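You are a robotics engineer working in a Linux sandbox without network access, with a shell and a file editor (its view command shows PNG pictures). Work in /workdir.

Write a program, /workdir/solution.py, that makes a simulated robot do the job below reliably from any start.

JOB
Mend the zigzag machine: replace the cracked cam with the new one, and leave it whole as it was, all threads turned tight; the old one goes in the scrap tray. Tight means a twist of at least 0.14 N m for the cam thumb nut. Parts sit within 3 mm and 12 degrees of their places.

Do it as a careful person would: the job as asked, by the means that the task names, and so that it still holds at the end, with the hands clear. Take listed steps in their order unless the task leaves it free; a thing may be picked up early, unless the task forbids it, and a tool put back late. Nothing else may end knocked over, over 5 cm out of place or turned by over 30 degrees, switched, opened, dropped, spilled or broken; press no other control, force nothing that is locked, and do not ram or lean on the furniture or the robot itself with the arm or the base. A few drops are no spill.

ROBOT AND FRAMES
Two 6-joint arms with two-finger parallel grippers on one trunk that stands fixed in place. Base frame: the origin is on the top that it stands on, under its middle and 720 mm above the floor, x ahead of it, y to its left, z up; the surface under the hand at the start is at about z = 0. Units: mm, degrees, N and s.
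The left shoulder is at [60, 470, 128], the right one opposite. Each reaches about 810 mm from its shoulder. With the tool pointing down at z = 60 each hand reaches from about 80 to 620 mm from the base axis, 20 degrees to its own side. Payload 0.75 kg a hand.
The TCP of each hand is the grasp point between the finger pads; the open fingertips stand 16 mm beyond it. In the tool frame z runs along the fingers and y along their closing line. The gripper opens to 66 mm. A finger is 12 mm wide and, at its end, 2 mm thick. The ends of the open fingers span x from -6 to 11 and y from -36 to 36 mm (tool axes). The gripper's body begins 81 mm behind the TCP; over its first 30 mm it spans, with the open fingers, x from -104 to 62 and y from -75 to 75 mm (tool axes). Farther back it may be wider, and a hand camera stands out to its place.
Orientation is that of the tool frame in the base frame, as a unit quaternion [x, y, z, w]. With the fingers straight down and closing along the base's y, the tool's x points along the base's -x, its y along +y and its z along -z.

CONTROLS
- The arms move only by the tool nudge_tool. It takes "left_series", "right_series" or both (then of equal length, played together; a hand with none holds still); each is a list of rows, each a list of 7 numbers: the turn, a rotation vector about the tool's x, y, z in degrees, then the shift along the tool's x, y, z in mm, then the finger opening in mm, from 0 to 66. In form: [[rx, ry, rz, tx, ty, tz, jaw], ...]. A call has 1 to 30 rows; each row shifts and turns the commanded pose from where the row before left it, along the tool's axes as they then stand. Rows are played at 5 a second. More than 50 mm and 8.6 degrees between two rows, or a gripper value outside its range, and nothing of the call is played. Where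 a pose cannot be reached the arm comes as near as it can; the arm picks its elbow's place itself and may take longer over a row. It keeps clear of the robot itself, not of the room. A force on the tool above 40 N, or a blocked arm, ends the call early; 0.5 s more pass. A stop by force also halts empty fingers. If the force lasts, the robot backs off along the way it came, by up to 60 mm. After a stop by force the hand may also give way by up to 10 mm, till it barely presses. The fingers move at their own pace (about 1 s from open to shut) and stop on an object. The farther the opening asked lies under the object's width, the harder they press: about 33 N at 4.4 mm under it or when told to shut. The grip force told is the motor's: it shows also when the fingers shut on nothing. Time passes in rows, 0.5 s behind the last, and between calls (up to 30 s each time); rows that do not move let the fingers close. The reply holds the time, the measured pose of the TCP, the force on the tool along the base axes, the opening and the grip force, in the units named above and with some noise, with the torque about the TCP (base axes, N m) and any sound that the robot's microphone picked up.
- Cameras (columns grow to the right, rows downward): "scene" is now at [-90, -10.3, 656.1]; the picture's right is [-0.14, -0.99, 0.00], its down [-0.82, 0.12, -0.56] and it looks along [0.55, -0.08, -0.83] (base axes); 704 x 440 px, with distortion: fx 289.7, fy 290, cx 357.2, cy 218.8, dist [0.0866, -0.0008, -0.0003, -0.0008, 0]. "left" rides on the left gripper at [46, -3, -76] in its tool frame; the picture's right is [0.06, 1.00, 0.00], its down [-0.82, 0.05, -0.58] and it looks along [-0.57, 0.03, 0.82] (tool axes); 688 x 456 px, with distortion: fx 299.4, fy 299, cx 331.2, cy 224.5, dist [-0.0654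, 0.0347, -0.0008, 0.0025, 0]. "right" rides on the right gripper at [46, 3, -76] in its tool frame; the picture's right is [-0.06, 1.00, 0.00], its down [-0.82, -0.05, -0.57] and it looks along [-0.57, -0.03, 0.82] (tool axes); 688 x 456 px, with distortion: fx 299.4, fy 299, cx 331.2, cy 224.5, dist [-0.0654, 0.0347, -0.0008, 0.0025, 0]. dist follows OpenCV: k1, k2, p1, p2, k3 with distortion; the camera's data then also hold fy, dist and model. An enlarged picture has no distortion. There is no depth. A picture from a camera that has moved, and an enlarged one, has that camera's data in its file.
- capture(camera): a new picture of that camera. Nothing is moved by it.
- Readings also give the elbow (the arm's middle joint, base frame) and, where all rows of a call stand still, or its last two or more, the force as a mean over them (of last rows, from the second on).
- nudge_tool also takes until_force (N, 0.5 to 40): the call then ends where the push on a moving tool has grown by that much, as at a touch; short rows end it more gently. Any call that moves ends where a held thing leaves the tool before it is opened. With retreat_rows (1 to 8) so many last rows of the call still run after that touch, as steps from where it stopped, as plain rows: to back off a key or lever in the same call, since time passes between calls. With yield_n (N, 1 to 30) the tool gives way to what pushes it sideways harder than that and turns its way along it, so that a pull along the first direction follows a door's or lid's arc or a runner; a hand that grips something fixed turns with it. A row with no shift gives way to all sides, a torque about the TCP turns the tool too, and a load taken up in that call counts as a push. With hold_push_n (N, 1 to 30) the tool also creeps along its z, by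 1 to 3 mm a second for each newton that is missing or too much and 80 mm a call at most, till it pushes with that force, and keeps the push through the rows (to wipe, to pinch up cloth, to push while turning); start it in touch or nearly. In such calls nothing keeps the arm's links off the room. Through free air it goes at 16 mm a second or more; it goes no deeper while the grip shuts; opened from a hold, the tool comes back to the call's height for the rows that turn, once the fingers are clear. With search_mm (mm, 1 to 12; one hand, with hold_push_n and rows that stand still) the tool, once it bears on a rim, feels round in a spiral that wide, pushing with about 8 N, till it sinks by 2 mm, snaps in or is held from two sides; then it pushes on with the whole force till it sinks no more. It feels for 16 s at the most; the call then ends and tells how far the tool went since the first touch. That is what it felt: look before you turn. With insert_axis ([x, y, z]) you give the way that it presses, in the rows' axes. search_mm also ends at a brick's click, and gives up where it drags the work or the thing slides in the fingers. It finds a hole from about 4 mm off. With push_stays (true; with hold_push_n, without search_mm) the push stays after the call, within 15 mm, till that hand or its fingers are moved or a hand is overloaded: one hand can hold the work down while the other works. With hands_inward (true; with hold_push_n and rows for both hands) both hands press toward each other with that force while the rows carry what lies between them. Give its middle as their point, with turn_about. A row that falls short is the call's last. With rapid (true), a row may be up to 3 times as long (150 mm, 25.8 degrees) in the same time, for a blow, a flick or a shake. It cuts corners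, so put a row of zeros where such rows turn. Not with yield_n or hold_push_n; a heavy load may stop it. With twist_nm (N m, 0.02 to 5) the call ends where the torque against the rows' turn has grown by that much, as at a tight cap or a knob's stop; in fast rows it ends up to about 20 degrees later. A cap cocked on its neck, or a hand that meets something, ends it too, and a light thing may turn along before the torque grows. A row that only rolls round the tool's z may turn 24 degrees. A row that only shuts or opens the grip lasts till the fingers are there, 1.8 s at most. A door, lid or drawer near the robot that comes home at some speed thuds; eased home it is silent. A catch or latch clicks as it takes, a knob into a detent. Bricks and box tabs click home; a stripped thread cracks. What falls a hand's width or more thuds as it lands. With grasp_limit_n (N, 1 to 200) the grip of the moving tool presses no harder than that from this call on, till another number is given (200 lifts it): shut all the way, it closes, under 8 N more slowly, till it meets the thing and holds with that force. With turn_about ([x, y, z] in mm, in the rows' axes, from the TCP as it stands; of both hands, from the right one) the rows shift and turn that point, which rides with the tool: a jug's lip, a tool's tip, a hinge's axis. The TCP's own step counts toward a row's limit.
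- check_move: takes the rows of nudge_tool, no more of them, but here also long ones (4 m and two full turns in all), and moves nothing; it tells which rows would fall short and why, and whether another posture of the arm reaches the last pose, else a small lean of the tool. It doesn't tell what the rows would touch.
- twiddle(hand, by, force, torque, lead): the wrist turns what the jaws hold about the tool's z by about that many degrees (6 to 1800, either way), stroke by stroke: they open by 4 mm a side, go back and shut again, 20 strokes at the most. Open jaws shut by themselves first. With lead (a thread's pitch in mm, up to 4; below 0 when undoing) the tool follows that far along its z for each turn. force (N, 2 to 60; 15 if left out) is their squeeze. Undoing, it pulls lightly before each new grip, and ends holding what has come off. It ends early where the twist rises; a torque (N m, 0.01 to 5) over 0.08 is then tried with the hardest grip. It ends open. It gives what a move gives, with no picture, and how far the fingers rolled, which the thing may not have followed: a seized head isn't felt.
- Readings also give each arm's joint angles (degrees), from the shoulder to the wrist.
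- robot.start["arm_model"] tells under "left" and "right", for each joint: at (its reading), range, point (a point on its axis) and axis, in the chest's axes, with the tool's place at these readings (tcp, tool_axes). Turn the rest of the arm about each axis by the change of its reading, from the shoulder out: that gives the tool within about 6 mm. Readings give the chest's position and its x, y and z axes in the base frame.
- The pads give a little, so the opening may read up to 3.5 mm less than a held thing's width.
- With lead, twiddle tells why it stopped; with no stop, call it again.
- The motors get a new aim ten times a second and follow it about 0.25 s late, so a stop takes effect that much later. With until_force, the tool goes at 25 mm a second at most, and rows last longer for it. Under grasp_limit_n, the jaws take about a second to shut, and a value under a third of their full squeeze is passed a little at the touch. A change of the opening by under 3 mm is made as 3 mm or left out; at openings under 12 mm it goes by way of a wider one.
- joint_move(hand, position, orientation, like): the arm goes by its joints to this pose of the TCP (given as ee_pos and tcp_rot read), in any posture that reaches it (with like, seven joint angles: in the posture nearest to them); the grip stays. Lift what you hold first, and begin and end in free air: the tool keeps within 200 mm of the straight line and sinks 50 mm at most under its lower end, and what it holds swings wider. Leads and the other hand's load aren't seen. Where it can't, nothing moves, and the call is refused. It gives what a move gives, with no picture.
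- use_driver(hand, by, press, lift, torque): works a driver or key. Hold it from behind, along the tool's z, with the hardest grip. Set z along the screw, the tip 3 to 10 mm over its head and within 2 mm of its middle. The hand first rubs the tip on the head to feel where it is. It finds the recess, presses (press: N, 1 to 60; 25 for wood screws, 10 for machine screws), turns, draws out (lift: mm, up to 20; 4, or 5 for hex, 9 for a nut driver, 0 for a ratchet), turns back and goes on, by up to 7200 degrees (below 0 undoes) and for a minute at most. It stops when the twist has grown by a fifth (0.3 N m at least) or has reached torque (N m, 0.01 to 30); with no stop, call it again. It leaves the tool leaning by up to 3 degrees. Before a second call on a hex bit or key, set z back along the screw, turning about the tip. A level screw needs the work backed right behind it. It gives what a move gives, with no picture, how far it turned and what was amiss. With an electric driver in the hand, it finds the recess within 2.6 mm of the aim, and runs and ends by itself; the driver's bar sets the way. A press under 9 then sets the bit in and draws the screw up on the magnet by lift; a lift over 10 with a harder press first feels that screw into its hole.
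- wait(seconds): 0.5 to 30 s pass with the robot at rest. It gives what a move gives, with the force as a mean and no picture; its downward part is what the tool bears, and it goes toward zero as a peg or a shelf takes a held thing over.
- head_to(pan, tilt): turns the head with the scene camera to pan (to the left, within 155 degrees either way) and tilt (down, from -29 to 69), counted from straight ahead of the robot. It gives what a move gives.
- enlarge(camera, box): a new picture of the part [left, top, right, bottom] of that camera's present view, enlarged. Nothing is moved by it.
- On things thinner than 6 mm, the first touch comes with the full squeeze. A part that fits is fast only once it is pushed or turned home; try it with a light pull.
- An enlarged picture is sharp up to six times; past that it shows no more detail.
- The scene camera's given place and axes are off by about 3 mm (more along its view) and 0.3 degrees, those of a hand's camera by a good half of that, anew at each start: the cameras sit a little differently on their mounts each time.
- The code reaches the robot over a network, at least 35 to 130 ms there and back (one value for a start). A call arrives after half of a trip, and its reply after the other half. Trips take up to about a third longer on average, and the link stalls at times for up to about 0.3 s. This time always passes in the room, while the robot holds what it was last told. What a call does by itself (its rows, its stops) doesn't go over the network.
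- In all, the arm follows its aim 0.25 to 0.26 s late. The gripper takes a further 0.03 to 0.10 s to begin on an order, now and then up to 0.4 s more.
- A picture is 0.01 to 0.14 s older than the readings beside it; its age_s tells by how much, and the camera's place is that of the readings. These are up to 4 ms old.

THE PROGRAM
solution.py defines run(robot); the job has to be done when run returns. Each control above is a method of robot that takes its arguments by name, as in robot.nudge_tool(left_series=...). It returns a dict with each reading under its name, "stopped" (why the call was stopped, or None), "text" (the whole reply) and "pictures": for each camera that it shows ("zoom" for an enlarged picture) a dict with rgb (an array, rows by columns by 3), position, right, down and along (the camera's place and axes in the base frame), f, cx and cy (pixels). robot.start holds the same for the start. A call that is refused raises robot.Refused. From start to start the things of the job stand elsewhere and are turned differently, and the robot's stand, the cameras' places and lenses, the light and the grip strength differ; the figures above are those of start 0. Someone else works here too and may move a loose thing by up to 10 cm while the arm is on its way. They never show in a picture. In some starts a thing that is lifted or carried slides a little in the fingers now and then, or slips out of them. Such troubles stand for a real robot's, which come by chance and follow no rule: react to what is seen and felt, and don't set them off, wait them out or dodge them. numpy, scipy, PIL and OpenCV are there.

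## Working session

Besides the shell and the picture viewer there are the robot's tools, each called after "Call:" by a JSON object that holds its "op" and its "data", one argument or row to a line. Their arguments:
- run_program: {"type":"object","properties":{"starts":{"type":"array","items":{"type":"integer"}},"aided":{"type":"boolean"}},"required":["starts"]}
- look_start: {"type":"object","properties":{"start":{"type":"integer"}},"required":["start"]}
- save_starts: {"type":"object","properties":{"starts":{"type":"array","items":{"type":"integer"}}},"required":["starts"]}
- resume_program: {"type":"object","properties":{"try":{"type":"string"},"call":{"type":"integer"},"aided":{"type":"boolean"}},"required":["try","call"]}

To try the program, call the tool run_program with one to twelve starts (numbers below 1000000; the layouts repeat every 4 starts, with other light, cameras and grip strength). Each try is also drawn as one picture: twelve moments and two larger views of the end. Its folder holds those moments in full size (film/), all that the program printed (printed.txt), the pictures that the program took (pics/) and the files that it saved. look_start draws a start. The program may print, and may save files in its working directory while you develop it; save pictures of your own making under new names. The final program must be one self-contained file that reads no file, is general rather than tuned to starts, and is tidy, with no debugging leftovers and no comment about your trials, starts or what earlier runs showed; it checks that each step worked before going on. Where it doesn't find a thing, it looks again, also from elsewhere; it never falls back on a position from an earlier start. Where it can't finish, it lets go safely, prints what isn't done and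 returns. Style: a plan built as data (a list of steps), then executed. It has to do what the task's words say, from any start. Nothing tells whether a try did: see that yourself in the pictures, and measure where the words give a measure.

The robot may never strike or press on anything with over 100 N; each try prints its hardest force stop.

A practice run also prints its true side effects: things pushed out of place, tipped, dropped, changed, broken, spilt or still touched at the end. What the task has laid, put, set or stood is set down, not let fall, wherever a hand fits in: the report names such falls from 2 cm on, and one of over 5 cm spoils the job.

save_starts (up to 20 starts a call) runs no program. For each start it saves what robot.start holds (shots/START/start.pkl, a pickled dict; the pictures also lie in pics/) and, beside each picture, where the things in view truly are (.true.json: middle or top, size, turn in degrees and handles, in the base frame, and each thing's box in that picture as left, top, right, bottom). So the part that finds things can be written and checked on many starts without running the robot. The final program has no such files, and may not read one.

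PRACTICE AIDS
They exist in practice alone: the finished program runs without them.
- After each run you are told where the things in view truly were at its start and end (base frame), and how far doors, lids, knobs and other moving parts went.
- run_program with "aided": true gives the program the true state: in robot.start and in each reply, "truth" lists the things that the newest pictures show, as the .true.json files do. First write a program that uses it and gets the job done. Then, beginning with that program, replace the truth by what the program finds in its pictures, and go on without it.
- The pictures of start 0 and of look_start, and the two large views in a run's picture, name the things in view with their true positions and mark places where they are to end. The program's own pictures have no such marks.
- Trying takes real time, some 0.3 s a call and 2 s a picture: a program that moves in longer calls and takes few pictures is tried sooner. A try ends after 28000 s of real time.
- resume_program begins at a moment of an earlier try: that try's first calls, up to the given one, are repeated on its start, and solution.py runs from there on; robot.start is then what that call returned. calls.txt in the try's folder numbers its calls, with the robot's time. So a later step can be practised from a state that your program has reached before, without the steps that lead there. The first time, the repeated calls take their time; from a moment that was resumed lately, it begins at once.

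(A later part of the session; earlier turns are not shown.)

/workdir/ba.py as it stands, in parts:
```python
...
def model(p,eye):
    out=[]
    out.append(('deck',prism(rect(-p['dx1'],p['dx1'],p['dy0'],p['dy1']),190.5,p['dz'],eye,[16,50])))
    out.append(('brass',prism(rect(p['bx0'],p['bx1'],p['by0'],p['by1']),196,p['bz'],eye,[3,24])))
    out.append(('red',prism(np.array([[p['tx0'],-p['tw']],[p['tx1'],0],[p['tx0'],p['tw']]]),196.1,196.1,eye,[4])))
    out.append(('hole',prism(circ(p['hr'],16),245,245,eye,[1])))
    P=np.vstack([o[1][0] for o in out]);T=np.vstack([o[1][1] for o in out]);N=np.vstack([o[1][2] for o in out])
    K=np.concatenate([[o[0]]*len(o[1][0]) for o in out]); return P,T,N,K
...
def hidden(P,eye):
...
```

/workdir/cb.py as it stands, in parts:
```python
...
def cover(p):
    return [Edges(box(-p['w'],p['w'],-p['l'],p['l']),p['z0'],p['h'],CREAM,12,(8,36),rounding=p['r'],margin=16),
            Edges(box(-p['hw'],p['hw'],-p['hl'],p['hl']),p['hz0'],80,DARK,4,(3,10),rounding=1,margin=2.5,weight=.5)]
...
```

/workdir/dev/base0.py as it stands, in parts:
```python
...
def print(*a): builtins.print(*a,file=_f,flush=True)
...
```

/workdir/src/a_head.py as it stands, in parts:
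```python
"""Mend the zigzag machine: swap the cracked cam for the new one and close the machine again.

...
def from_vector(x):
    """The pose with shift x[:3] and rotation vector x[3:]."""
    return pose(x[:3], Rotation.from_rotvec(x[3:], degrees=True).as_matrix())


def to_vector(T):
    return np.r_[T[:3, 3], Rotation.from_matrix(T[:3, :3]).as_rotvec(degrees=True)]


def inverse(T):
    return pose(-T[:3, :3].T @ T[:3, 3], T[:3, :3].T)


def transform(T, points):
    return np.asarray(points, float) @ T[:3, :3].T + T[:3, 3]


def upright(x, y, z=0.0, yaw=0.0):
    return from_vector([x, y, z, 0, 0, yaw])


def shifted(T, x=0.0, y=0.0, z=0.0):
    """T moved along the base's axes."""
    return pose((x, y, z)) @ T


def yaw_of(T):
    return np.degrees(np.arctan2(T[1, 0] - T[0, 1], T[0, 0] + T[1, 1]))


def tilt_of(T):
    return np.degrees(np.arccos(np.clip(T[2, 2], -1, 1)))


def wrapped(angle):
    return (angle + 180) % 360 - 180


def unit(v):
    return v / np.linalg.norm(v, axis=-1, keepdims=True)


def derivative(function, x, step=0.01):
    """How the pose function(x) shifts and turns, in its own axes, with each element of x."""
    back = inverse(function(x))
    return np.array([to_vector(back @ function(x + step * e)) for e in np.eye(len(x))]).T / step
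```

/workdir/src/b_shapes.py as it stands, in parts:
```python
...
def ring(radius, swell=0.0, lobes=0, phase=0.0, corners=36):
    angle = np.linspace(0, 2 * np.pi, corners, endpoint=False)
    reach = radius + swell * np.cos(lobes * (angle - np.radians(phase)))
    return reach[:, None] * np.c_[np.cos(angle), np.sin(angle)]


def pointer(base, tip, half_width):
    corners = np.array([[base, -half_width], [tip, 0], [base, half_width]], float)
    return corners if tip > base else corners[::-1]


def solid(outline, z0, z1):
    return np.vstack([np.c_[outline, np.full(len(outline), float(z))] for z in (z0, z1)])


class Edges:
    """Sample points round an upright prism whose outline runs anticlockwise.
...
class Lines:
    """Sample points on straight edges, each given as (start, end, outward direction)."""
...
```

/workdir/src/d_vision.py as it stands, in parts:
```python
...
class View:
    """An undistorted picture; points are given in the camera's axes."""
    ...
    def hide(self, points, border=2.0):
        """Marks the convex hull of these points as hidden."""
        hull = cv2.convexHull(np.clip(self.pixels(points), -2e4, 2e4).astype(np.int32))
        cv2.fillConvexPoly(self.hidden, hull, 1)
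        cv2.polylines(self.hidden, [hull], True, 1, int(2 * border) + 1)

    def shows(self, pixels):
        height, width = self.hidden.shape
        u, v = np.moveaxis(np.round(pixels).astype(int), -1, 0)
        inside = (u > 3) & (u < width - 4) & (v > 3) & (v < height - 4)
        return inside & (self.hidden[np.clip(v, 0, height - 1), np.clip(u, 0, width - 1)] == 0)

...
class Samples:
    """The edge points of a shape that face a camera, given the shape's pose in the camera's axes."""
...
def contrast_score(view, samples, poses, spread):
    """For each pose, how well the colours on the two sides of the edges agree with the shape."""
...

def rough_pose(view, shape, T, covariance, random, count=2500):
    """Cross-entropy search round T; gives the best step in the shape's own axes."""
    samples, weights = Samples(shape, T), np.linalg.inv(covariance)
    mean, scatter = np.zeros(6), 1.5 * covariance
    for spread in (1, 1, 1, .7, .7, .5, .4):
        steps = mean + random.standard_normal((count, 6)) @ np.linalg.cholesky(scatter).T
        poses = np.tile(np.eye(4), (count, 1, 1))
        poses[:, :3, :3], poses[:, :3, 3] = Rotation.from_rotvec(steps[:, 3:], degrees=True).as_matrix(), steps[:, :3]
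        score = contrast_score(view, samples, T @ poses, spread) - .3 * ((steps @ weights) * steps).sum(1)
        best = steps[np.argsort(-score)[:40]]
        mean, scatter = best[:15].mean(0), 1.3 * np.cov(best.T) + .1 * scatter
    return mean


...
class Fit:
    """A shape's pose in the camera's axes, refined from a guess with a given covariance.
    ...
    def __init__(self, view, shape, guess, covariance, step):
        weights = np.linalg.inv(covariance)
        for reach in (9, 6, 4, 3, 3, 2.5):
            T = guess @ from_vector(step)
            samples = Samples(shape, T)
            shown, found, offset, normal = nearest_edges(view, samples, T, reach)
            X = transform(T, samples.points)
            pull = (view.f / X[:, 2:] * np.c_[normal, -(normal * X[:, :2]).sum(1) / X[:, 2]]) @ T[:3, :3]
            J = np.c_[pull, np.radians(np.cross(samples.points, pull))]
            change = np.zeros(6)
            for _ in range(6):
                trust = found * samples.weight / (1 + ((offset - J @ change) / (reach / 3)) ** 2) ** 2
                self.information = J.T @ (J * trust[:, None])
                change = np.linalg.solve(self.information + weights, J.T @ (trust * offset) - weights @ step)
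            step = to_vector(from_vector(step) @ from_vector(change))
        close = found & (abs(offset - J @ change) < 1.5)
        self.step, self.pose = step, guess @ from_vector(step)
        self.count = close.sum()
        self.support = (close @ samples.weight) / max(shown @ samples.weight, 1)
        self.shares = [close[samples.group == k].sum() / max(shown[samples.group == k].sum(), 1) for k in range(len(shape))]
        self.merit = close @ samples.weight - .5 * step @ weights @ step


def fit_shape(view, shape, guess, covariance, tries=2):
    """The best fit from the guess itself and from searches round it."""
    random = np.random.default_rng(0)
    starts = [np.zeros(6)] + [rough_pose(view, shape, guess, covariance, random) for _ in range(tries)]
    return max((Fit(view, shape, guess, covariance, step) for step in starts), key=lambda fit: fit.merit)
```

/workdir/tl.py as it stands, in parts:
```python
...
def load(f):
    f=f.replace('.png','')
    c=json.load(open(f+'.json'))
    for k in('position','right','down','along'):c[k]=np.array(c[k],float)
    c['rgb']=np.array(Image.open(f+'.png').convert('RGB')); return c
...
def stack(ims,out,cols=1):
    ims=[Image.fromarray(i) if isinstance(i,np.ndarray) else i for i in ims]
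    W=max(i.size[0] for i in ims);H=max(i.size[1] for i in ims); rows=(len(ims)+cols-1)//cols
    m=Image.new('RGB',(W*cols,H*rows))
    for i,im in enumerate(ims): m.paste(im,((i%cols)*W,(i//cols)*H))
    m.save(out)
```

```bash
cd /workdir; python3 - <<'E'
import re
s=open('src/a_head.py').read()
s=s.replace('''    return pose(x[:3], Rotation.from_rotvec(x[3:], degrees=True).as_matrix())''','''    return pose(x[:3], cv2.Rodrigues(np.radians(np.array(x[3:], float)))[0])''')
s=s.replace('''def upright(x, y, z=0.0, yaw=0.0):
    return from_vector([x, y, z, 0, 0, yaw])
''','''def upright(x, y, z=0.0, yaw=0.0):
    return from_vector([x, y, z, 0, 0, yaw])


def between(A, B, share):
    """The pose that lies this share of the straight way from A to B."""
    return A @ from_vector(share * to_vector(inverse(A) @ B))


def gap(A, B):
    """How far apart two poses are, in mm and in degrees."""
    return np.linalg.norm(to_vector(inverse(A) @ B).reshape(2, 3), axis=1)
''')
open('src/a_head.py','w').write(s)
E
cat > src/c_models.py <<'E'

# ---------------------------------------------------------------------------- the things of the job

# The machine's origin lies on the table under the cam spindle; its x points away from its knobs.
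DECK_TOP, CAM_FOOT, SPINDLE_TOP, STUD_TOP = 197.0, 201.0, 232.0, 243.0
COVER_SEAT = upright(0, 52.5, 190)
CAM_HEIGHT, NUT_HEIGHT, TRAY_FLOOR = 16.0, 12.0, 4.0
MACHINE_BOXES = [((-65, -125, 0), (50, 200, 213)), ((-85, -125, 0), (85, 225, 45))]
SHAFT_BLOCKS = solid(box(8, 32, 62, 182), DECK_TOP, 213)

DECK = [Edges(box(-40.4, 40.4, -85.4, 190.6), 190, DECK_TOP, NOT_BLUE, 8, (14, 44), rounding=1.5, margin=3, weight=.6),
        Edges(box(-17.8, -12.6, 40.6, 154.7), DECK_TOP, 201, YELLOW, 2, (3, 16), rounding=.8, margin=.7),
        Edges(pointer(-36.2, -26.1, 4.9), DECK_TOP, DECK_TOP, RED, 2, (5,), margin=1.5)]
COVER = [Edges(box(-45, 45, -142, 142), 0, 62.8, CREAM, 12, (8, 36), rounding=12.4, margin=16),
         Edges(box(-6.4, 6.4, -39.1, 39.1), 77.6, 80, DARK, 4, (3, 10), rounding=1, margin=2.5, weight=.5)]
NUT = [Edges(ring(10.8, corners=24), 0, NUT_HEIGHT, NOT_BLUE, 3),
       Edges(ring(3.4, corners=16), NUT_HEIGHT, NUT_HEIGHT, DARK, 1.2)]
TRAY = [Edges(box(-50, 50, -60, 60), 0, 25, RED, 8, (8, 10), rounding=1, margin=12)]


def cam_shape(outline, cue, mark_cue):
    """A cam's mark and the flat of its bore lie toward -x."""
    bore = np.maximum(ring(5.3, corners=16), [-3.6, -9])
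    return [Edges(outline, 0, 8, cue, 3),
            Edges(bore, CAM_HEIGHT, CAM_HEIGHT, DARK, 1.5, weight=.7),
            Edges(pointer(-5.5, -11.3, 3), CAM_HEIGHT, CAM_HEIGHT, mark_cue, 1, (3,), margin=1)]


NEW_CAM = cam_shape(ring(21.5, 1.5, 9, 25), BRIGHT, RED)
OLD_CAM = cam_shape(ring(21.5, 1.5, 9, 25), YELLOW, RED)
SCALLOP_CAM = cam_shape(ring(21.2, 1.3, 4), BLUE, BRIGHT)
CAM_BODY = [solid(ring(23, corners=18), 0, 8), solid(ring(12.8, corners=12), 8, CAM_HEIGHT)]


# The gripper, in the tool's axes.
TIP, PAD_MIDDLE = 16.9, 3.2
HAND_POINTS = np.array([(x, side * y, z) for side in (-1, 1) for x, y, z in (
    (20, 75, -81), (-20, 75, -81), (0, 60, -45), (62, 25, -81), (62, 25, -130), (-60, 35, -81), (-104, 25, -81),
    (-140, 25, -100), (-140, 25, -150), (35, 35, -200), (-35, 35, -200))], float)


def finger_edges(opening):
    lines = []
    for side in (-1, 1):
        y = side * opening / 2
        lines += [((-.5, y, 16.95), (7, y, 16.85), (0, 0, 1)), ((-2.23, y, 13), (-8.64, y, -25), (-1, 0, 0)),
                  ((8.65, y + 5.5 * side, 13), (14.38, y + 23 * side, -20), (1, 0, 0))]
    return [Lines(lines, DARK, 3, 12)]


def finger_bodies(opening):
    corners = np.array([(-2, 0, 17), (8, 0, 17), (8.5, 3.5, 17), (16, 30, -30), (25, 70, -35), (-14, 0, -60), (-14, 70, -60)])
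    return [(corners + [0, opening / 2, 0]) * [1, side, 1] for side in (-1, 1)]

E
cat > src/e_belief.py <<'E'

# ---------------------------------------------------------------------------- what the robot believes

class Belief:
    """One Kalman filter over named blocks of corrections: to the cameras, the arms and the things."""

    def __init__(self):
        self.span, self.x, self.P = {}, np.zeros(0), np.zeros((0, 0))

    def __getitem__(self, name):
        return self.x[self.span[name]]

    def forget(self, name, sigma, keep=0.0):
        """Lets a block fall back to zero with this spread, wholly or in part."""
        if name not in self.span:
            self.span[name] = slice(len(self.x), len(self.x) + len(sigma))
            self.x, self.P = np.pad(self.x, (0, len(sigma))), np.pad(self.P, (0, len(sigma)))
        block = self.span[name]
        self.x[block] *= keep
        self.P[block] *= keep
        self.P[:, block] *= keep
        self.loosen(name, np.sqrt(1 - keep ** 2) * np.array(sigma))

    def loosen(self, name, sigma):
        self.P[self.span[name], self.span[name]] += np.diag(np.square(sigma))

    def spread(self, measure):
        """The derivative of the pose measure() by the corrections, and that pose's covariance."""
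        now = self.x

        def trial(x):
            self.x = x
            return measure()

        J = derivative(trial, now)
        self.x = now
        return J, J @ self.P @ J.T + .1 ** 2 * np.eye(6)

    def learn(self, measure, fit):
        """Takes in a fit that began at measure() with the covariance of spread(measure)."""
        before = self.x
        for _ in range(3):
            J, S = self.spread(measure)
            miss = to_vector(inverse(measure()) @ fit.pose) + J @ (self.x - before)
            self.x = before + self.P @ J.T @ np.linalg.solve(S, miss)
        gain = fit.information @ np.linalg.inv(np.eye(6) + S @ fit.information)
        self.P = self.P - self.P @ J.T @ gain @ J @ self.P
        self.P = (self.P + self.P.T) / 2


class Thing:
    """A thing that stands on the table (no carrier), sits on another thing or is held by an arm."""

    def __init__(self, belief, name, shape, body):
        self.belief, self.name, self.shape, self.body = belief, name, shape, body
        self.carrier, self.anchor = None, None
        self.height = max(part[:, 2].max() for part in body)

    def put(self, carrier, anchor, sigma):
        self.carrier, self.anchor = carrier, anchor
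        self.belief.forget(self.name, sigma)

    def local(self):
        return self.anchor @ from_vector(self.belief[self.name])

    def pose(self):
        return self.carrier.pose() @ self.local() if self.carrier else self.local()

    def top(self):
        return transform(self.pose(), [0, 0, self.height])

E
cat > src/f_arm.py <<'E'

# ---------------------------------------------------------------------------- the robot

class Trouble(Exception):
    """A step did not go as it should."""


class Link:
    """Calls the robot and keeps its newest readings."""

    def __init__(self, robot):
        self.robot, self.readings = robot, dict(robot.start)

    def call(self, control, **arguments):
        try:
            reply = getattr(self.robot, control)(**arguments)
        except self.robot.Refused as refusal:
            raise Trouble(f"{control} was refused: {refusal}") from refusal
        self.readings.update(reply)
        return reply


class Chain:
    """An arm's kinematics, over the six joints that turn."""

    def __init__(self, model, chest):
        self.turning = np.linalg.norm(model["axis"], axis=1) > .5
        self.at, self.limits, points, axes = (np.array(model[k], float)[self.turning] for k in ("at", "range", "point", "axis"))
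        self.points, self.axes = transform(chest, points), unit(axes) @ chest[:3, :3].T
        self.tool = chest @ pose(model["tcp"], Rotation.from_matrix(np.transpose(model["tool_axes"])).as_matrix())

    def links(self, joints):
        """How each link has moved from the model's posture."""
        moves = [np.eye(4)]
        for point, axis, angle in zip(self.points, self.axes, np.radians(joints - self.at)):
            turn = cv2.Rodrigues(axis * angle)[0]
            moves.append(moves[-1] @ pose(point - turn @ point, turn))
        return np.array(moves[1:])

    def pose(self, joints):
        return self.links(joints)[-1] @ self.tool

    def pivots(self, links):
        return np.einsum("kij,kj->ki", links[:, :3, :3], self.points) + links[:, :3, 3]

    def solve(self, T, joints):
        """The joint angles for the pose T, or as near as it gets, in the posture of the given ones."""
        for _ in range(30):
            links = self.links(joints)
            now, axes = links[-1] @ self.tool, np.einsum("kij,kj->ki", links[:, :3, :3], self.axes)
            J = np.c_[np.radians(np.cross(axes, now[:3, 3] - self.pivots(links))), 4 * axes].T
            miss = np.r_[T[:3, 3] - now[:3, 3], 4 * to_vector(T @ inverse(now))[3:]]
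            change = np.linalg.solve(J.T @ J + 1e-3 * np.eye(6), J.T @ miss)
            joints = np.clip(joints + change * min(1, 20 / (abs(change).max() + 1e-9)), *self.limits.T)
            if abs(change).max() < 1e-3:
                break
        return joints


class Camera:
    def __init__(self, link, name):
        self.link, self.name = link, name
        start = link.robot.start["pictures"][name]
        self.lens, self.size = View(start), np.array(start["rgb"].shape[1::-1])

    def picture(self, points=None, most=5.0):
        """An undistorted view of everything, or enlarged round the given points of the room."""
        middle, zoom = self.size / 2, 1.0
        if points is not None:
            pixels = np.clip(self.lens.pixels(transform(inverse(self.pose()), points)), 0, self.size)
            low, high = pixels.min(0), pixels.max(0)
            middle, zoom = (low + high) / 2, np.clip((self.size / (high - low + 16)).min(), 1, most)
        half = self.size / zoom / 2
        middle = np.clip(middle, half, self.size - half)
        box = np.round(np.r_[middle - half, middle + half]).astype(int).tolist()
        view = View(self.link.call("enlarge", camera=self.name, box=box)["pictures"]["zoom"])
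        self.taken_from(view.given)
        return view


class HeadCamera(Camera):
    def __init__(self, link, belief):
        super().__init__(link, "scene")
        self.belief, self.given = belief, self.lens.given
        belief.forget("scene", (2.5, 2.5, 4, .3, .3, .3))

    def taken_from(self, given):
        self.given = given

    def pose(self):
        return self.given @ from_vector(self.belief["scene"])

    def turn_to(self, point):
        x, y, z = point - self.given[:3, 3]
        self.link.call("head_to", pan=np.degrees(np.arctan2(y, x)), tilt=min(68.0, np.degrees(np.arctan2(-z, np.hypot(x, y)))))
        return self.picture()


class HandCamera(Camera):
    def __init__(self, link, belief, arm):
        super().__init__(link, arm.side)
        self.belief, self.arm = belief, arm
        self.mount = inverse(arm.reading()) @ self.lens.given
        belief.forget(arm.side + " camera", (1.2, 1.2, 2, .2, .2, .2))

    def taken_from(self, given):
        self.arm.note(given @ inverse(self.mount))

    def pose(self):
        return self.arm.pose() @ self.mount @ from_vector(self.belief[self.name + " camera"])


class Arm:
    """One arm. Its poses are the tool's believed true ones; the readings' errors are taken out here."""

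    SLACK = np.array([.22, .55, .45, .15, .2, .25])  # how far friction holds each joint behind its aim
    DRIFT = np.array([.3, .4, .4, .4, .4, .3])       # the part of a reading's error that changes with posture

    def __init__(self, link, belief, side):
        self.link, self.belief, self.side = link, belief, side
        readings = link.readings
        chest = pose(readings["chest position"], Rotation.from_matrix(np.transpose(readings["chest axes"])).as_matrix())
        self.chain = Chain(readings["arm_model"][side], chest)
        self.shoulder = self.chain.points[1]
        self.joints = self.chain.solve(self.reading(), self.chain.at)
        self.home = self.chain.pose(self.joints)
        self.command, self.droop = None, np.array([0, .8, .3, 0, .2, 0])
        self.jaw = min(66.0, self.opening())
        belief.forget(side + " offsets", (1.5, 1.2, 1.5, 3.5, 2.5, 2.5))
        belief.forget(side + " drift", self.DRIFT)
        belief.forget(side + " stand", (1.5, 1.5, 1.5))
        self.camera = HandCamera(link, belief, self)

    def reading(self):
        readings = self.link.readings
        return pose(readings[self.side + "_ee_pos"], Rotation.from_quat(readings[self.side + "_tcp_rot"]).as_matrix())

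    def opening(self):
        return self.link.readings[self.side + "_opening"]

    def note(self, reading):
        joints = self.chain.solve(reading, self.joints)
        self.belief.forget(self.side + " drift", self.DRIFT, np.exp(-np.linalg.norm(joints - self.joints) / 200))
        self.joints = joints

    def errors(self):
        return self.belief[self.side + " offsets"] + self.belief[self.side + " drift"]

    def pose(self):
        return shifted(self.chain.pose(self.joints + self.errors()), *self.belief[self.side + " stand"])

    def joints_for(self, T, near):
        """The joint readings with which the tool truly is at T."""
        return self.chain.solve(shifted(T, *-self.belief[self.side + " stand"]), near + self.errors()) - self.errors()

    def bearing(self, point):
        return np.degrees(np.arctan2(*(point - self.shoulder)[1::-1]))

    def posture(self, T):
        """The joint readings for T, or None where T is out of easy reach."""
        waist = self.bearing(T[:3, 3])
        joints = self.joints_for(T, np.array([-waist, 0, 90, 0, 90, wrapped(yaw_of(T @ DOWN) - waist)]))
        reached = shifted(self.chain.pose(joints + self.errors()), *self.belief[self.side + " stand"])
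        margins = np.minimum(joints - self.chain.limits[:, 0], self.chain.limits[:, 1] - joints)
        return joints if gap(reached, T).max() < .2 and (margins > (5, 5, 18, 5, 5, 35)).all() else None

    def do(self, control, **arguments):
        """A call after which the commanded pose is no longer known."""
        self.command = None
        reply = self.link.call(control, **arguments)
        self.note(self.reading())
        return reply

    def find_command(self):
        """In free air, sets the commanded pose to a known one that leaves the tool where it is."""
        aim = self.chain.pose(self.joints + self.droop)
        self.do("joint_move", hand=self.side, position=aim[:3, 3].tolist(), like=self.link.readings[self.side + "_joint angles"],
                orientation=Rotation.from_matrix(aim[:3, :3]).as_quat().tolist())
        self.command = aim

    def play(self, aims):
        """Commands these joint angles, a row for each."""
        known = self.command is not None
        command, rows = self.command if known else self.chain.pose(self.joints + self.droop), []
        for aim in map(self.chain.pose, aims):
            count = int(max(gap(command, aim) / (48, 8.4))) + 1
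            for goal in [between(command, aim, (k + 1) / count) for k in range(count)]:
                step = to_vector(inverse(command) @ goal)
                rows.append(np.r_[step[3:], step[:3], self.jaw].tolist())
                command = goal
        for first in range(0, len(rows), 30):
            stopped = self.do("nudge_tool", **{self.side + "_series": rows[first:first + 30]})["stopped"]
            if stopped:
                raise Trouble(f"the {self.side} arm was stopped: {stopped}")
        self.command = command

    def glide(self, *path, step=25.0):
        """Moves along straight lines through these poses, aiming each joint ahead by its slack."""
        start, joints, aims = self.pose(), self.joints, []
        for end in path:
            count = int(max(gap(start, end) / (step, 6))) + 1
            for k in range(count):
                goal = self.joints_for(between(start, end, (k + 1) / count), joints)
                lead = self.SLACK * np.clip((goal - joints) / .08, -1, 1)
                aims.append(goal + self.droop + lead)
                joints = goal
            start = end
        self.play(aims + [aims[-1]] * 2 + [joints + self.droop])
        return joints - self.joints

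    def settle(self, *path, within=1.0, step=25.0, tries=8):
        """Glides through free air and corrects till the fingertips are this near to the last pose."""
        for _ in range(tries):
            miss = self.glide(*path, step=step)
            self.droop = np.clip(self.droop + .5 * miss, -3, 3)
            path = path[-1:]
            if max(gap(self.pose() @ TIPS, path[0] @ TIPS) / (within, within + .3)) < 1:
                return True
        return False

    def set_jaw(self, opening):
        self.jaw = opening
        self.play([self.joints + self.droop] * 2)
        return self.opening()


DOWN = from_vector([0, 0, 0, 0, 180, 0])
TIPS = pose((0, 0, TIP))


def pointing_down(azimuth, lean=0.0):
    """The tool's axes with its camera looking toward the azimuth and its fingers leaning that way."""
    return from_vector([0, 0, 0, 0, 0, azimuth]) @ from_vector([0, 0, 0, 0, -lean, 0]) @ DOWN

E
python3 - <<'E'
import sys; sys.path.insert(0,'/workdir')
from vt import *
for f in('e_belief','f_arm'): exec(open(f'/workdir/src/{f}.py').read())
class R: pass
r=R(); r.start=pickle.load(open('/workdir/shots/0/start.pkl','rb'))
b=Belief(); L=Link(r); A={s:Arm(L,b,s) for s in('left','right')}
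import time
for s,p,az,lean in [('left',(165,320,27),-49,10),('left',(165,320,27),0,0),('left',(165,320,90),-20,10),('left',(165,320,290),-20,10),('left',(195,5,270),-74,0),('left',(195,5,270),-40,0),('left',(195,5,280),-74,0),('left',(195,5,290),-74,0),('left',(195,5,320),-74,10),('left',(195,5,280),-45,10),('left',(195,57,340),-90,10),('left',(440,260,80),-90,10),('right',(195,5,280),74,10),('right',(195,5,260),74,0),('right',(145,-260,30),30,10)]:
    t=time.time(); print(s,p,az,lean,A[s].posture(pose(p)@pointing_down(az,lean)),round(time.time()-t,4))
E
```

```text
left (165, 320, 27) -49 10 [ 56.43 -25.19 157.26  -2.07  38.07   8.91] 0.0017
left (165, 320, 27) 0 0 [ 55.01 -17.96 151.04   0.06  46.94  54.93] 0.0014
left (165, 320, 90) -20 10 [ 62.34 -33.75 148.1   -7.84  58.49  45.98] 0.0013
left (165, 320, 290) -20 10 [ 62.34 -36.83 110.77  -6.76  98.61  40.84] 0.0011
left (195, 5, 270) -74 0 [ 73.81  31.83  34.93   0.   113.29  -0.23] 0.0013
left (195, 5, 270) -40 0 [ 73.81  31.8   34.98   0.03 113.26  33.77] 0.0013
left (195, 5, 280) -74 0 [ 73.81  34.09  28.78   0.   117.18  -0.23] 0.0015
left (195, 5, 290) -74 0 None 0.0018
left (195, 5, 320) -74 10 [ 73.8   26.95  33.39   0.04 109.7   -0.23] 0.0014
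left (195, 5, 280) -45 10 [75.91 22.43 49.25 -5.17 99.71 29.61] 0.0011
left (195, 57, 340) -90 10 [ 70.37  14.62  48.94   3.48 107.03 -18.38] 0.0011
left (440, 260, 80) -90 10 [ 24.81  16.89  96.88  10.2   62.39 -69.67] 0.0011
right (195, 5, 280) 74 10 [74.14 23.79 47.08 -0.02 99.18  0.09] 0.0032
right (195, 5, 260) 74 0 [ 74.13  34.01  33.15  -0.   112.89   0.09] 0.0032
right (145, -260, 30) 30 10 [ 74.06 -14.52 148.01 -10.82  39.83  51.94] 0.0027
```

```bash
cd /workdir; python3 - <<'E'
s=open('src/f_arm.py').read()
s=s.replace('''        waist = self.bearing(T[:3, 3])
        joints = self.joints_for(T, np.array([-waist, 0, 90, 0, 90, wrapped(yaw_of(T @ DOWN) - waist)]))
''','''        joints = self.joints_for(T, np.array([self.bearing(T[:3, 3]) * self.chain.axes[0, 2], 0, 90, 0, 90, 0]))
''')
s=s.replace('''        known = self.command is not None
        command, rows = self.command if known else self.chain.pose(self.joints + self.droop), []
''','''        command, rows = self.chain.pose(self.joints + self.droop) if self.command is None else self.command, []
''')
open('src/f_arm.py','w').write(s)
s=open('src/d_vision.py').read()
s=s.replace('''        """Marks the convex hull of these points as hidden."""
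        hull = cv2.convexHull(np.clip(self.pixels(points), -2e4, 2e4).astype(np.int32))
        cv2.fillConvexPoly(self.hidden, hull, 1)
        cv2.polylines(self.hidden, [hull], True, 1, int(2 * border) + 1)
''','''        """Marks the convex hull of these points as hidden."""
        ahead = points[:, 2] > 30
        if ahead.any():
            a, b = points[ahead, None], points[None, ~ahead]
            cuts = a + (b - a) * (a[..., 2:] - 30) / (a[..., 2:] - b[..., 2:])
            pixels = self.pixels(np.vstack([points[ahead], cuts.reshape(-1, 3)]))
            hull = cv2.convexHull(pixels.astype(np.int32))
            cv2.fillConvexPoly(self.hidden, hull, 1)
            cv2.polylines(self.hidden, [hull], True, 1, int(2 * border) + 1)
''')
s=s.replace("def rough_pose(view, shape, T, covariance, random, count=2500):","def rough_pose(view, shape, T, covariance, random, count=1500):")
i=s.index('def fit_shape')
s=s[:i]+'''def fit_shape(view, shape, guess, covariance):
    """The best fit from the guess itself and, where that is loose or fits badly, from searches round it."""
    random = np.random.default_rng(0)
    fits = [Fit(view, shape, guess, covariance, np.zeros(6))]
    loose = view.f * np.sqrt(np.trace(covariance[:3, :3])) / np.linalg.norm(guess[:3, 3]) > 6
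    for attempt in range(3):
        if max(fit.support for fit in fits) < .75 or (loose and attempt == 0):
            fits.append(Fit(view, shape, guess, covariance, rough_pose(view, shape, guess, covariance, random)))
    return max(fits, key=lambda fit: fit.merit)


def best_places(view, shape, camera, places, apart, count):
    """Of these upright poses (x, y, z, yaw), the few separate ones at which the shape suits the picture best."""
    poses = np.tile(np.eye(4), (len(places), 1, 1))
    poses[:, :3, 3], poses[:, :3, :3] = places[:, :3], Rotation.from_euler("z", places[:, 3:], degrees=True).as_matrix()
    poses, scores = inverse(camera) @ poses, np.zeros(len(places))
    patch = np.unique(places // (150, 150, 1, 20), axis=0, return_inverse=True)[1].ravel()
    for members in (np.flatnonzero(patch == k) for k in range(patch.max() + 1)):
        samples = Samples(shape, poses[members[len(members) // 2]])
        scores[members] = contrast_score(view, samples, poses[members], 1) / samples.weight.sum()
    best = []
    while len(best) < count and scores.max() > .15:
        best.append(places[scores.argmax()])
        scores[np.linalg.norm(places[:, :2] - best[-1][:2], axis=1) < apart] = 0
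    return best


def grid(*axes):
    return np.stack(np.meshgrid(*axes, indexing="ij"), -1).reshape(-1, len(axes)).astype(float)

'''
open('src/d_vision.py','w').write(s)
E
cat > src/g_bench.py <<'E'

# ---------------------------------------------------------------------------- looking

ON_TABLE = (4, 4, .4, .2, .2, 8)      # spreads of a thing's place (mm) and turn (degrees)
ON_SPINDLE = (.3, .3, .4, .4, .4, 3)
IN_HAND = (1.5, .8, 1.5, 2, 2, 3)


class Bench:
    """The robot's arms and cameras and the things on the table."""

    def __init__(self, robot):
        self.link, self.belief = Link(robot), Belief()
        self.head = HeadCamera(self.link, self.belief)
        self.arms = [Arm(self.link, self.belief, side) for side in ("left", "right")]
        machine_body = [solid(box(a[0], b[0], a[1], b[1]), a[2], b[2]) for a, b in MACHINE_BOXES]
        self.things = {name: Thing(self.belief, name, shape, body) for name, shape, body in (
            ("machine", DECK, machine_body),
            ("cover", COVER, [solid(box(-45, 45, -143, 143), 0, 63), solid(box(-7, 7, -40, 40), 63, 80)]),
            ("nut", NUT, [solid(ring(11.2, corners=12), 0, NUT_HEIGHT)]),
            ("scallop cam", SCALLOP_CAM, CAM_BODY), ("cracked cam", OLD_CAM, CAM_BODY), ("new cam", NEW_CAM, CAM_BODY),
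            ("tray", TRAY, [solid(box(-50, 50, -60, 60), 0, 25)]))}
        self.machine, self.cover, self.nut, self.tray = (self.things[k] for k in ("machine", "cover", "nut", "tray"))

    def known(self):
        return [thing for thing in self.things.values() if thing.anchor is not None]

    def blockers(self, camera, thing):
        """Convex bodies that may stand between the camera and the thing."""
        bodies = []
        for arm in self.arms:
            tool = arm.pose()
            if camera in (self.head, arm.camera):
                bodies += [transform(tool, body) for body in finger_bodies(arm.opening())]
            if camera is self.head:
                pivots = arm.chain.pivots(arm.chain.links(arm.joints))
                ball = solid(ring(38, corners=6), -30, 30)
                bodies += [transform(tool, HAND_POINTS)] + [np.vstack([a + ball, b + ball]) for a, b in zip(pivots, pivots[1:])]
        if thing is self.machine:
            bodies.append(transform(thing.pose(), SHAFT_BLOCKS))
        level = DECK_TOP if thing is self.machine else thing.top()[2]
        for other in self.known():
            covered = self.cover.carrier is self.machine and other.carrier is self.machine and other is not self.cover
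            if other not in (thing, thing.carrier, self.tray) and not covered and other.top()[2] > level + 2:
                bodies += [transform(other.pose(), body) for body in other.body]
        return bodies

    def close_up(self, camera, thing):
        spread = self.belief.spread(lambda: inverse(camera.pose()) @ thing.pose())[1]
        border = solid(box(-1, 1, -1, 1), -1, 1) * (6 + 2.5 * np.sqrt(np.diag(spread)[:3].max()))
        outline = solid(box(-41, 41, -86, 191), DECK_TOP, STUD_TOP) if thing is self.machine else np.vstack(thing.body)
        return camera.picture((transform(thing.pose(), outline)[:, None] + border).reshape(-1, 3),
                              6 if camera is self.head else 2.5)

    def match(self, camera, view, thing):
        """Fits the thing's shape to the view, starting from where the thing is believed to be."""
        view.hidden[:] = 0
        for body in self.blockers(camera, thing):
            view.hide(transform(inverse(camera.pose()), body))

        def measure():
            return inverse(camera.pose()) @ thing.pose()

        return measure, fit_shape(view, thing.shape, measure(), self.belief.spread(measure)[1])

    def see(self, camera, thing, view=None):
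        """Whether the thing shows about where it is believed to be; if so, the belief is refined."""
        measure, fit = self.match(camera, view or self.close_up(camera, thing), thing)
        if fit.good:
            self.belief.learn(measure, fit)
        return fit.good

    def calibrate_hand_camera(self, arm):
        def measure():
            return inverse(arm.camera.pose()) @ arm.pose()

        fit = fit_shape(arm.camera.picture(), finger_edges(arm.opening()), measure(), self.belief.spread(measure)[1])
        if fit.good:
            self.belief.learn(measure, fit)
        return fit.good

    def examine(self, camera, thing, place, sigma):
        """Takes a close look at a place (x, y, z, yaw) where the thing may stand."""
        thing.put(None, upright(*place), sigma)
        view = self.close_up(camera, thing)
        if thing.body is CAM_BODY:
            fit = self.match(camera, view, thing)[1]
            x, y, _ = (camera.pose() @ fit.pose)[:3, 3]
            places = grid([x], [y], [place[2]], np.arange(0, 360, 12))
            fits = [Fit(view, thing.shape, inverse(camera.pose()) @ upright(*p), np.diag(np.square(sigma)), np.zeros(6)) for p in places]
            thing.put(None, upright(*places[np.argmax([fit.merit for fit in fits])]), sigma)
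        return self.see(camera, thing, view)

    def search(self, camera, view, thing, xs, ys, z=0.0, yaws=(0,)):
        """Looks for a thing that stands at height z anywhere within these ranges."""
        step = thing.shape[0].depth * .8
        places = grid(np.arange(*xs, step), np.arange(*ys, step), [z], yaws)
        thing.anchor = None
        view.hidden[:] = 0
        for place in best_places(view, thing.shape[:1], camera.pose(), places, 4 * step, 5):
            if self.examine(camera, thing, place, (step, step, *ON_TABLE[2:])):
                return True
        thing.anchor = None
        return False

E
python3 - <<'E'
s=open('/workdir/src/d_vision.py').read()
s=s.replace('''        self.merit = close @ samples.weight - .5 * step @ weights @ step
''','''        self.merit = close @ samples.weight - .5 * step @ weights @ step
        self.good = self.support > .55 and self.count >= 14 and step @ weights @ step < 40
''')
open('/workdir/src/d_vision.py','w').write(s)
E
cat > dev/hooks.py <<'E'

# ======================= development hooks (not part of the final program)
import builtins, pickle, time
np.set_printoptions(precision=2, suppress=True, linewidth=220)
_log = open('log.txt', 'w'); _fits = []; _calls = []; _state = {}
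def log(*a): builtins.print(f"[{len(_calls):3d}]", *a, file=_log, flush=True)
def v6(T): return np.r_[T[:3, 3], yaw_of(T), tilt_of(T)]
_call = Link.call
def call(self, control, **k):
    try: r = _call(self, control, **k)
    except Trouble as e: log('REFUSED', e); raise
    _calls.append((control, k, {a: b for a, b in r.items() if a != 'pictures'}))
    if 'truth' in r: _state['truth'] = {t['name']: t for t in r['truth'] if 'centre' in t}
    if r.get('stopped'): log('STOPPED', control, r['stopped'])
    if control in ('twiddle',) or 'hold_push_n' in k: log(control, {a: b for a, b in k.items() if 'series' not in a}, '|', ' ; '.join(l for l in r['text'].split('\n') if not l.startswith(('left_', 'right_', 'chest', 'head pan'))))
    return r
Link.call = call
_NAMES = {'cover': 'top cover', 'nut': 'cam thumb nut', 'tray': 'scrap tray'}
def truth(name):
    t = _state.get('truth', {}).get(_NAMES.get(name, name))
    return f"TRUE {t['centre']} yaw {t['yaw'] + 90} tilt {t['tilt']} z {t['foot_top_z']}" if t else ''
_match = Bench.match
def match(self, camera, view, thing):
    t = time.process_time(); measure, fit = _match(self, camera, view, thing); guess = measure(); S = self.belief.spread(measure)[1]
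    _fits.append(dict(call=len(_calls), camera=camera.name, thing=thing.name, guess=guess, S=S, pose=fit.pose, good=fit.good, support=fit.support, hidden=np.packbits(view.hidden), held=isinstance(thing.carrier, Arm), on=getattr(thing.carrier, 'name', None), world=camera.pose()))
    log(f"  see {thing.name} by {camera.name}: {'ok ' if fit.good else 'BAD'} sup {fit.support:.2f} n {fit.count} sh {np.array(fit.shares)} step {fit.step} m2 {fit.step @ np.linalg.solve(S, fit.step):.1f} cpu {time.process_time() - t:.1f}")
    return measure, fit
Bench.match = match
_see = Bench.see
def see(self, camera, thing, *a, **k):
    r = _see(self, camera, thing, *a, **k)
    if r:
        T = thing.pose(); log(f"      -> mid {transform(T, [0, 0, thing.height / 2 if thing is not self.machine else 0])} foot {T[2, 3]:.1f} yaw {yaw_of(T):.1f} tilt {tilt_of(T):.1f}", truth(thing.name), f"in hand {self.belief[thing.name]}" if isinstance(thing.carrier, Arm) else '', f"err {camera.arm.errors()}" if camera is not self.head else '')
    return r
Bench.see = see
_glide = Arm.glide
def glide(self, *path, **k):
    r = _glide(self, *path, **k); R = self.link.readings; T = self.pose() @ TIPS; G = path[-1] @ TIPS
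    log(f"  {self.side[0]} t={R['clock']:.0f} tips {T[:3, 3]} miss {T[:3, 3] - G[:3, 3]} {to_vector(T @ inverse(G))[3:]} dq {-r} droop {self.droop} F {R[self.side + '_contact_force']} jaw {self.opening()}/{R[self.side + '_grasp_force']}")
    return r
Arm.glide = glide
_run = run
def run(robot):
    import traceback
    try: _run(robot)
    except Exception: log(traceback.format_exc()); builtins.print(traceback.format_exc()[-800:])
    finally:
        pickle.dump(_fits, open('fits.pkl', 'wb')); pickle.dump(_calls, open('calls.pkl', 'wb')); log('cpu', time.process_time())
E
cat > dev/t5.py <<'E'

def hold(thing_pose, height, azimuth, lean, x=PAD_MIDDLE):
    return pose(transform(thing_pose, [0, 0, height])) @ pointing_down(azimuth, lean) @ pose((-x, 0, -TIP))

def run(robot):
    b = Bench(robot); L, R = b.arms
    for a in b.arms: log(b.calibrate_hand_camera(a), b.belief[a.side + ' camera'])
    view = b.head.turn_to(np.array([260, 60, 100.]))
    log(b.search(b.head, view, b.cover, (100, 500), (-300, 300), 190, np.arange(-40, 41, 4)))
    b.machine.put(None, b.cover.pose() @ inverse(COVER_SEAT), (3, 3, .4, .1, .1, 1)); b.cover.put(b.machine, COVER_SEAT, (.6, .6, .3, .1, .1, .2))
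    b.see(b.head, b.cover)
    new = b.things['new cam']
    log(b.search(b.head, view, new, (0, 600), (-560, 560)))
    log(b.search(b.head, view, b.tray, (0, 600), (-560, 560), 0, np.arange(0, 180, 10)))
    L.find_command(); L.jaw = 50
    g = lambda dz: shifted(hold(b.cover.pose(), 65, yaw_of(b.cover.pose()) - 90, 10), z=dz)
    L.settle(pose((220, 300, 340)) @ pointing_down(-45, 10), g(60), within=2)
    b.see(L.camera, b.cover)
    L.settle(g(25)); b.see(L.camera, b.cover)
    L.settle(g(0), within=.7); b.see(L.camera, b.cover)
    L.settle(g(0), within=.7)
    log('grip', L.set_jaw(0))
    def take(t): t.put(L, inverse(L.pose()) @ t.pose(), IN_HAND)
    take(b.cover); b.see(L.camera, b.cover)
    T = L.pose()
    L.glide(shifted(T, z=20), step=5); b.see(L.camera, b.cover); b.see(b.head, b.cover)
    L.glide(shifted(T, z=75), step=10); b.belief.loosen('cover', IN_HAND); b.see(L.camera, b.cover); b.see(b.head, b.cover)
    goal = lambda t, T: T @ inverse(t.local())
    park = upright(440, 260, 0, 0)
    L.settle(goal(b.cover, upright(260, 200, 270)), goal(b.cover, shifted(park, z=270)), goal(b.cover, shifted(park, z=25)), within=2, step=20)
    b.see(L.camera, b.cover); b.see(b.head, b.cover)
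    L.settle(goal(b.cover, shifted(park, z=8)))
    for z in (2, -2, -6): L.glide(goal(b.cover, shifted(park, z=z)), step=3)
    L.glide(L.pose()); L.set_jaw(40); b.cover.put(None, park, ON_TABLE)
    L.glide(shifted(L.pose(), z=60)); b.see(L.camera, b.cover); L.glide(shifted(L.pose(), z=200)); b.see(b.head, b.cover)
    blue, old, nut = b.things['scallop cam'], b.things['cracked cam'], b.nut
    old.put(b.machine, upright(0, 0, 201), ON_SPINDLE); blue.put(b.machine, upright(0, 0, 217), ON_SPINDLE); nut.put(b.machine, upright(0, 0, 233), ON_SPINDLE)
    b.see(b.head, b.machine); b.see(b.head, blue); b.see(b.head, nut)
    g = lambda dz, lean=0: shifted(hold(nut.pose(), 2, -74, lean, 0), z=dz)
    L.jaw = 44
    L.settle(shifted(g(60, 12), y=150), g(60, 12), within=2)
    b.see(L.camera, b.machine); b.see(L.camera, blue); b.see(L.camera, nut)
    L.settle(g(20), within=1)
    b.see(L.camera, b.machine); b.see(L.camera, blue); b.see(L.camera, nut)
    L.settle(g(0), within=.5)
    b.see(L.camera, blue); b.see(L.camera, nut)
    L.settle(g(0), within=.5)
    b.head.picture(transform(nut.pose(), solid(ring(40), -30, 40)), 6)
    for i in range(4):
        r = L.do('twiddle', hand='left', by=-720, force=25, torque=.6, lead=-1)
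        log('tips', (L.pose() @ TIPS)[:3, 3], L.joints, L.opening())
        L.camera.picture(transform(nut.pose(), solid(ring(30), -10, 30)), 2.5); b.head.picture(transform(nut.pose(), solid(ring(40), -30, 40)), 6); log(truth('nut'))
        if L.opening() < 23: break
E
cat > mk.sh <<'E'
#!/bin/bash
# usage: mk.sh [test file]  - builds solution.py with development hooks
cd /workdir
if [ -n "$1" ]; then cat src/[a-g]_*.py $1 dev/hooks.py > solution.py; else cat src/*.py dev/hooks.py > solution.py; fi
python3 -m py_compile solution.py && echo built
E
chmod +x mk.sh; ./mk.sh dev/t5.py
```

```text
built
```

Call:
{"op": "run_program", "data": {
  "starts": [0],
  "aided": true
}}

```text
start 0: the program ran to its end; ended at 160 s after 101 calls; force stops 0; side effects: zz nut is still touched; picture: runs/008_start0/film.png
truly, at the start (base frame, mm): new cam middle [165.0, 320.0, 8.0], turned -65.0 degrees; top cover middle [195.0, 57.0, 230.0], turned -90.0 degrees; scrap tray top [145.0, -260.0, 4.0], turned -90.0 degrees; leaflet middle [411.0, -307.0, 133.0], turned -86.0 degrees; fabric bolt middle [360.0, -800.0, 203.0], turned -91.0 degrees; scrap tray middle [145.0, -260.0, 13.0], turned -90.0 degrees
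truly, at the end (base frame, mm): new cam middle [165.0, 320.0, 8.0], turned -65.0 degrees; scallop cam middle [195.0, 5.0, 225.0], turned -90.0 degrees; top cover middle [440.0, 263.0, 40.0], turned -90.0 degrees; cam thumb nut middle [195.0, 5.0, 239.0], turned 61.0 degrees; cracked cam middle [195.0, 5.0, 209.0], turned -90.0 degrees; scrap tray top [145.0, -260.0, 4.0], turned -90.0 degrees; zigzag machine middle [195.0, 55.0, 122.0], turned -90.0 degrees; leaflet middle [411.0, -307.0, 133.0], turned -86.0 degrees; fabric bolt middle [360.0, -800.0, 203.0], turned -91.0 degrees; scrap tray middle [145.0, -260.0, 13.0], turned -90.0 degrees
```

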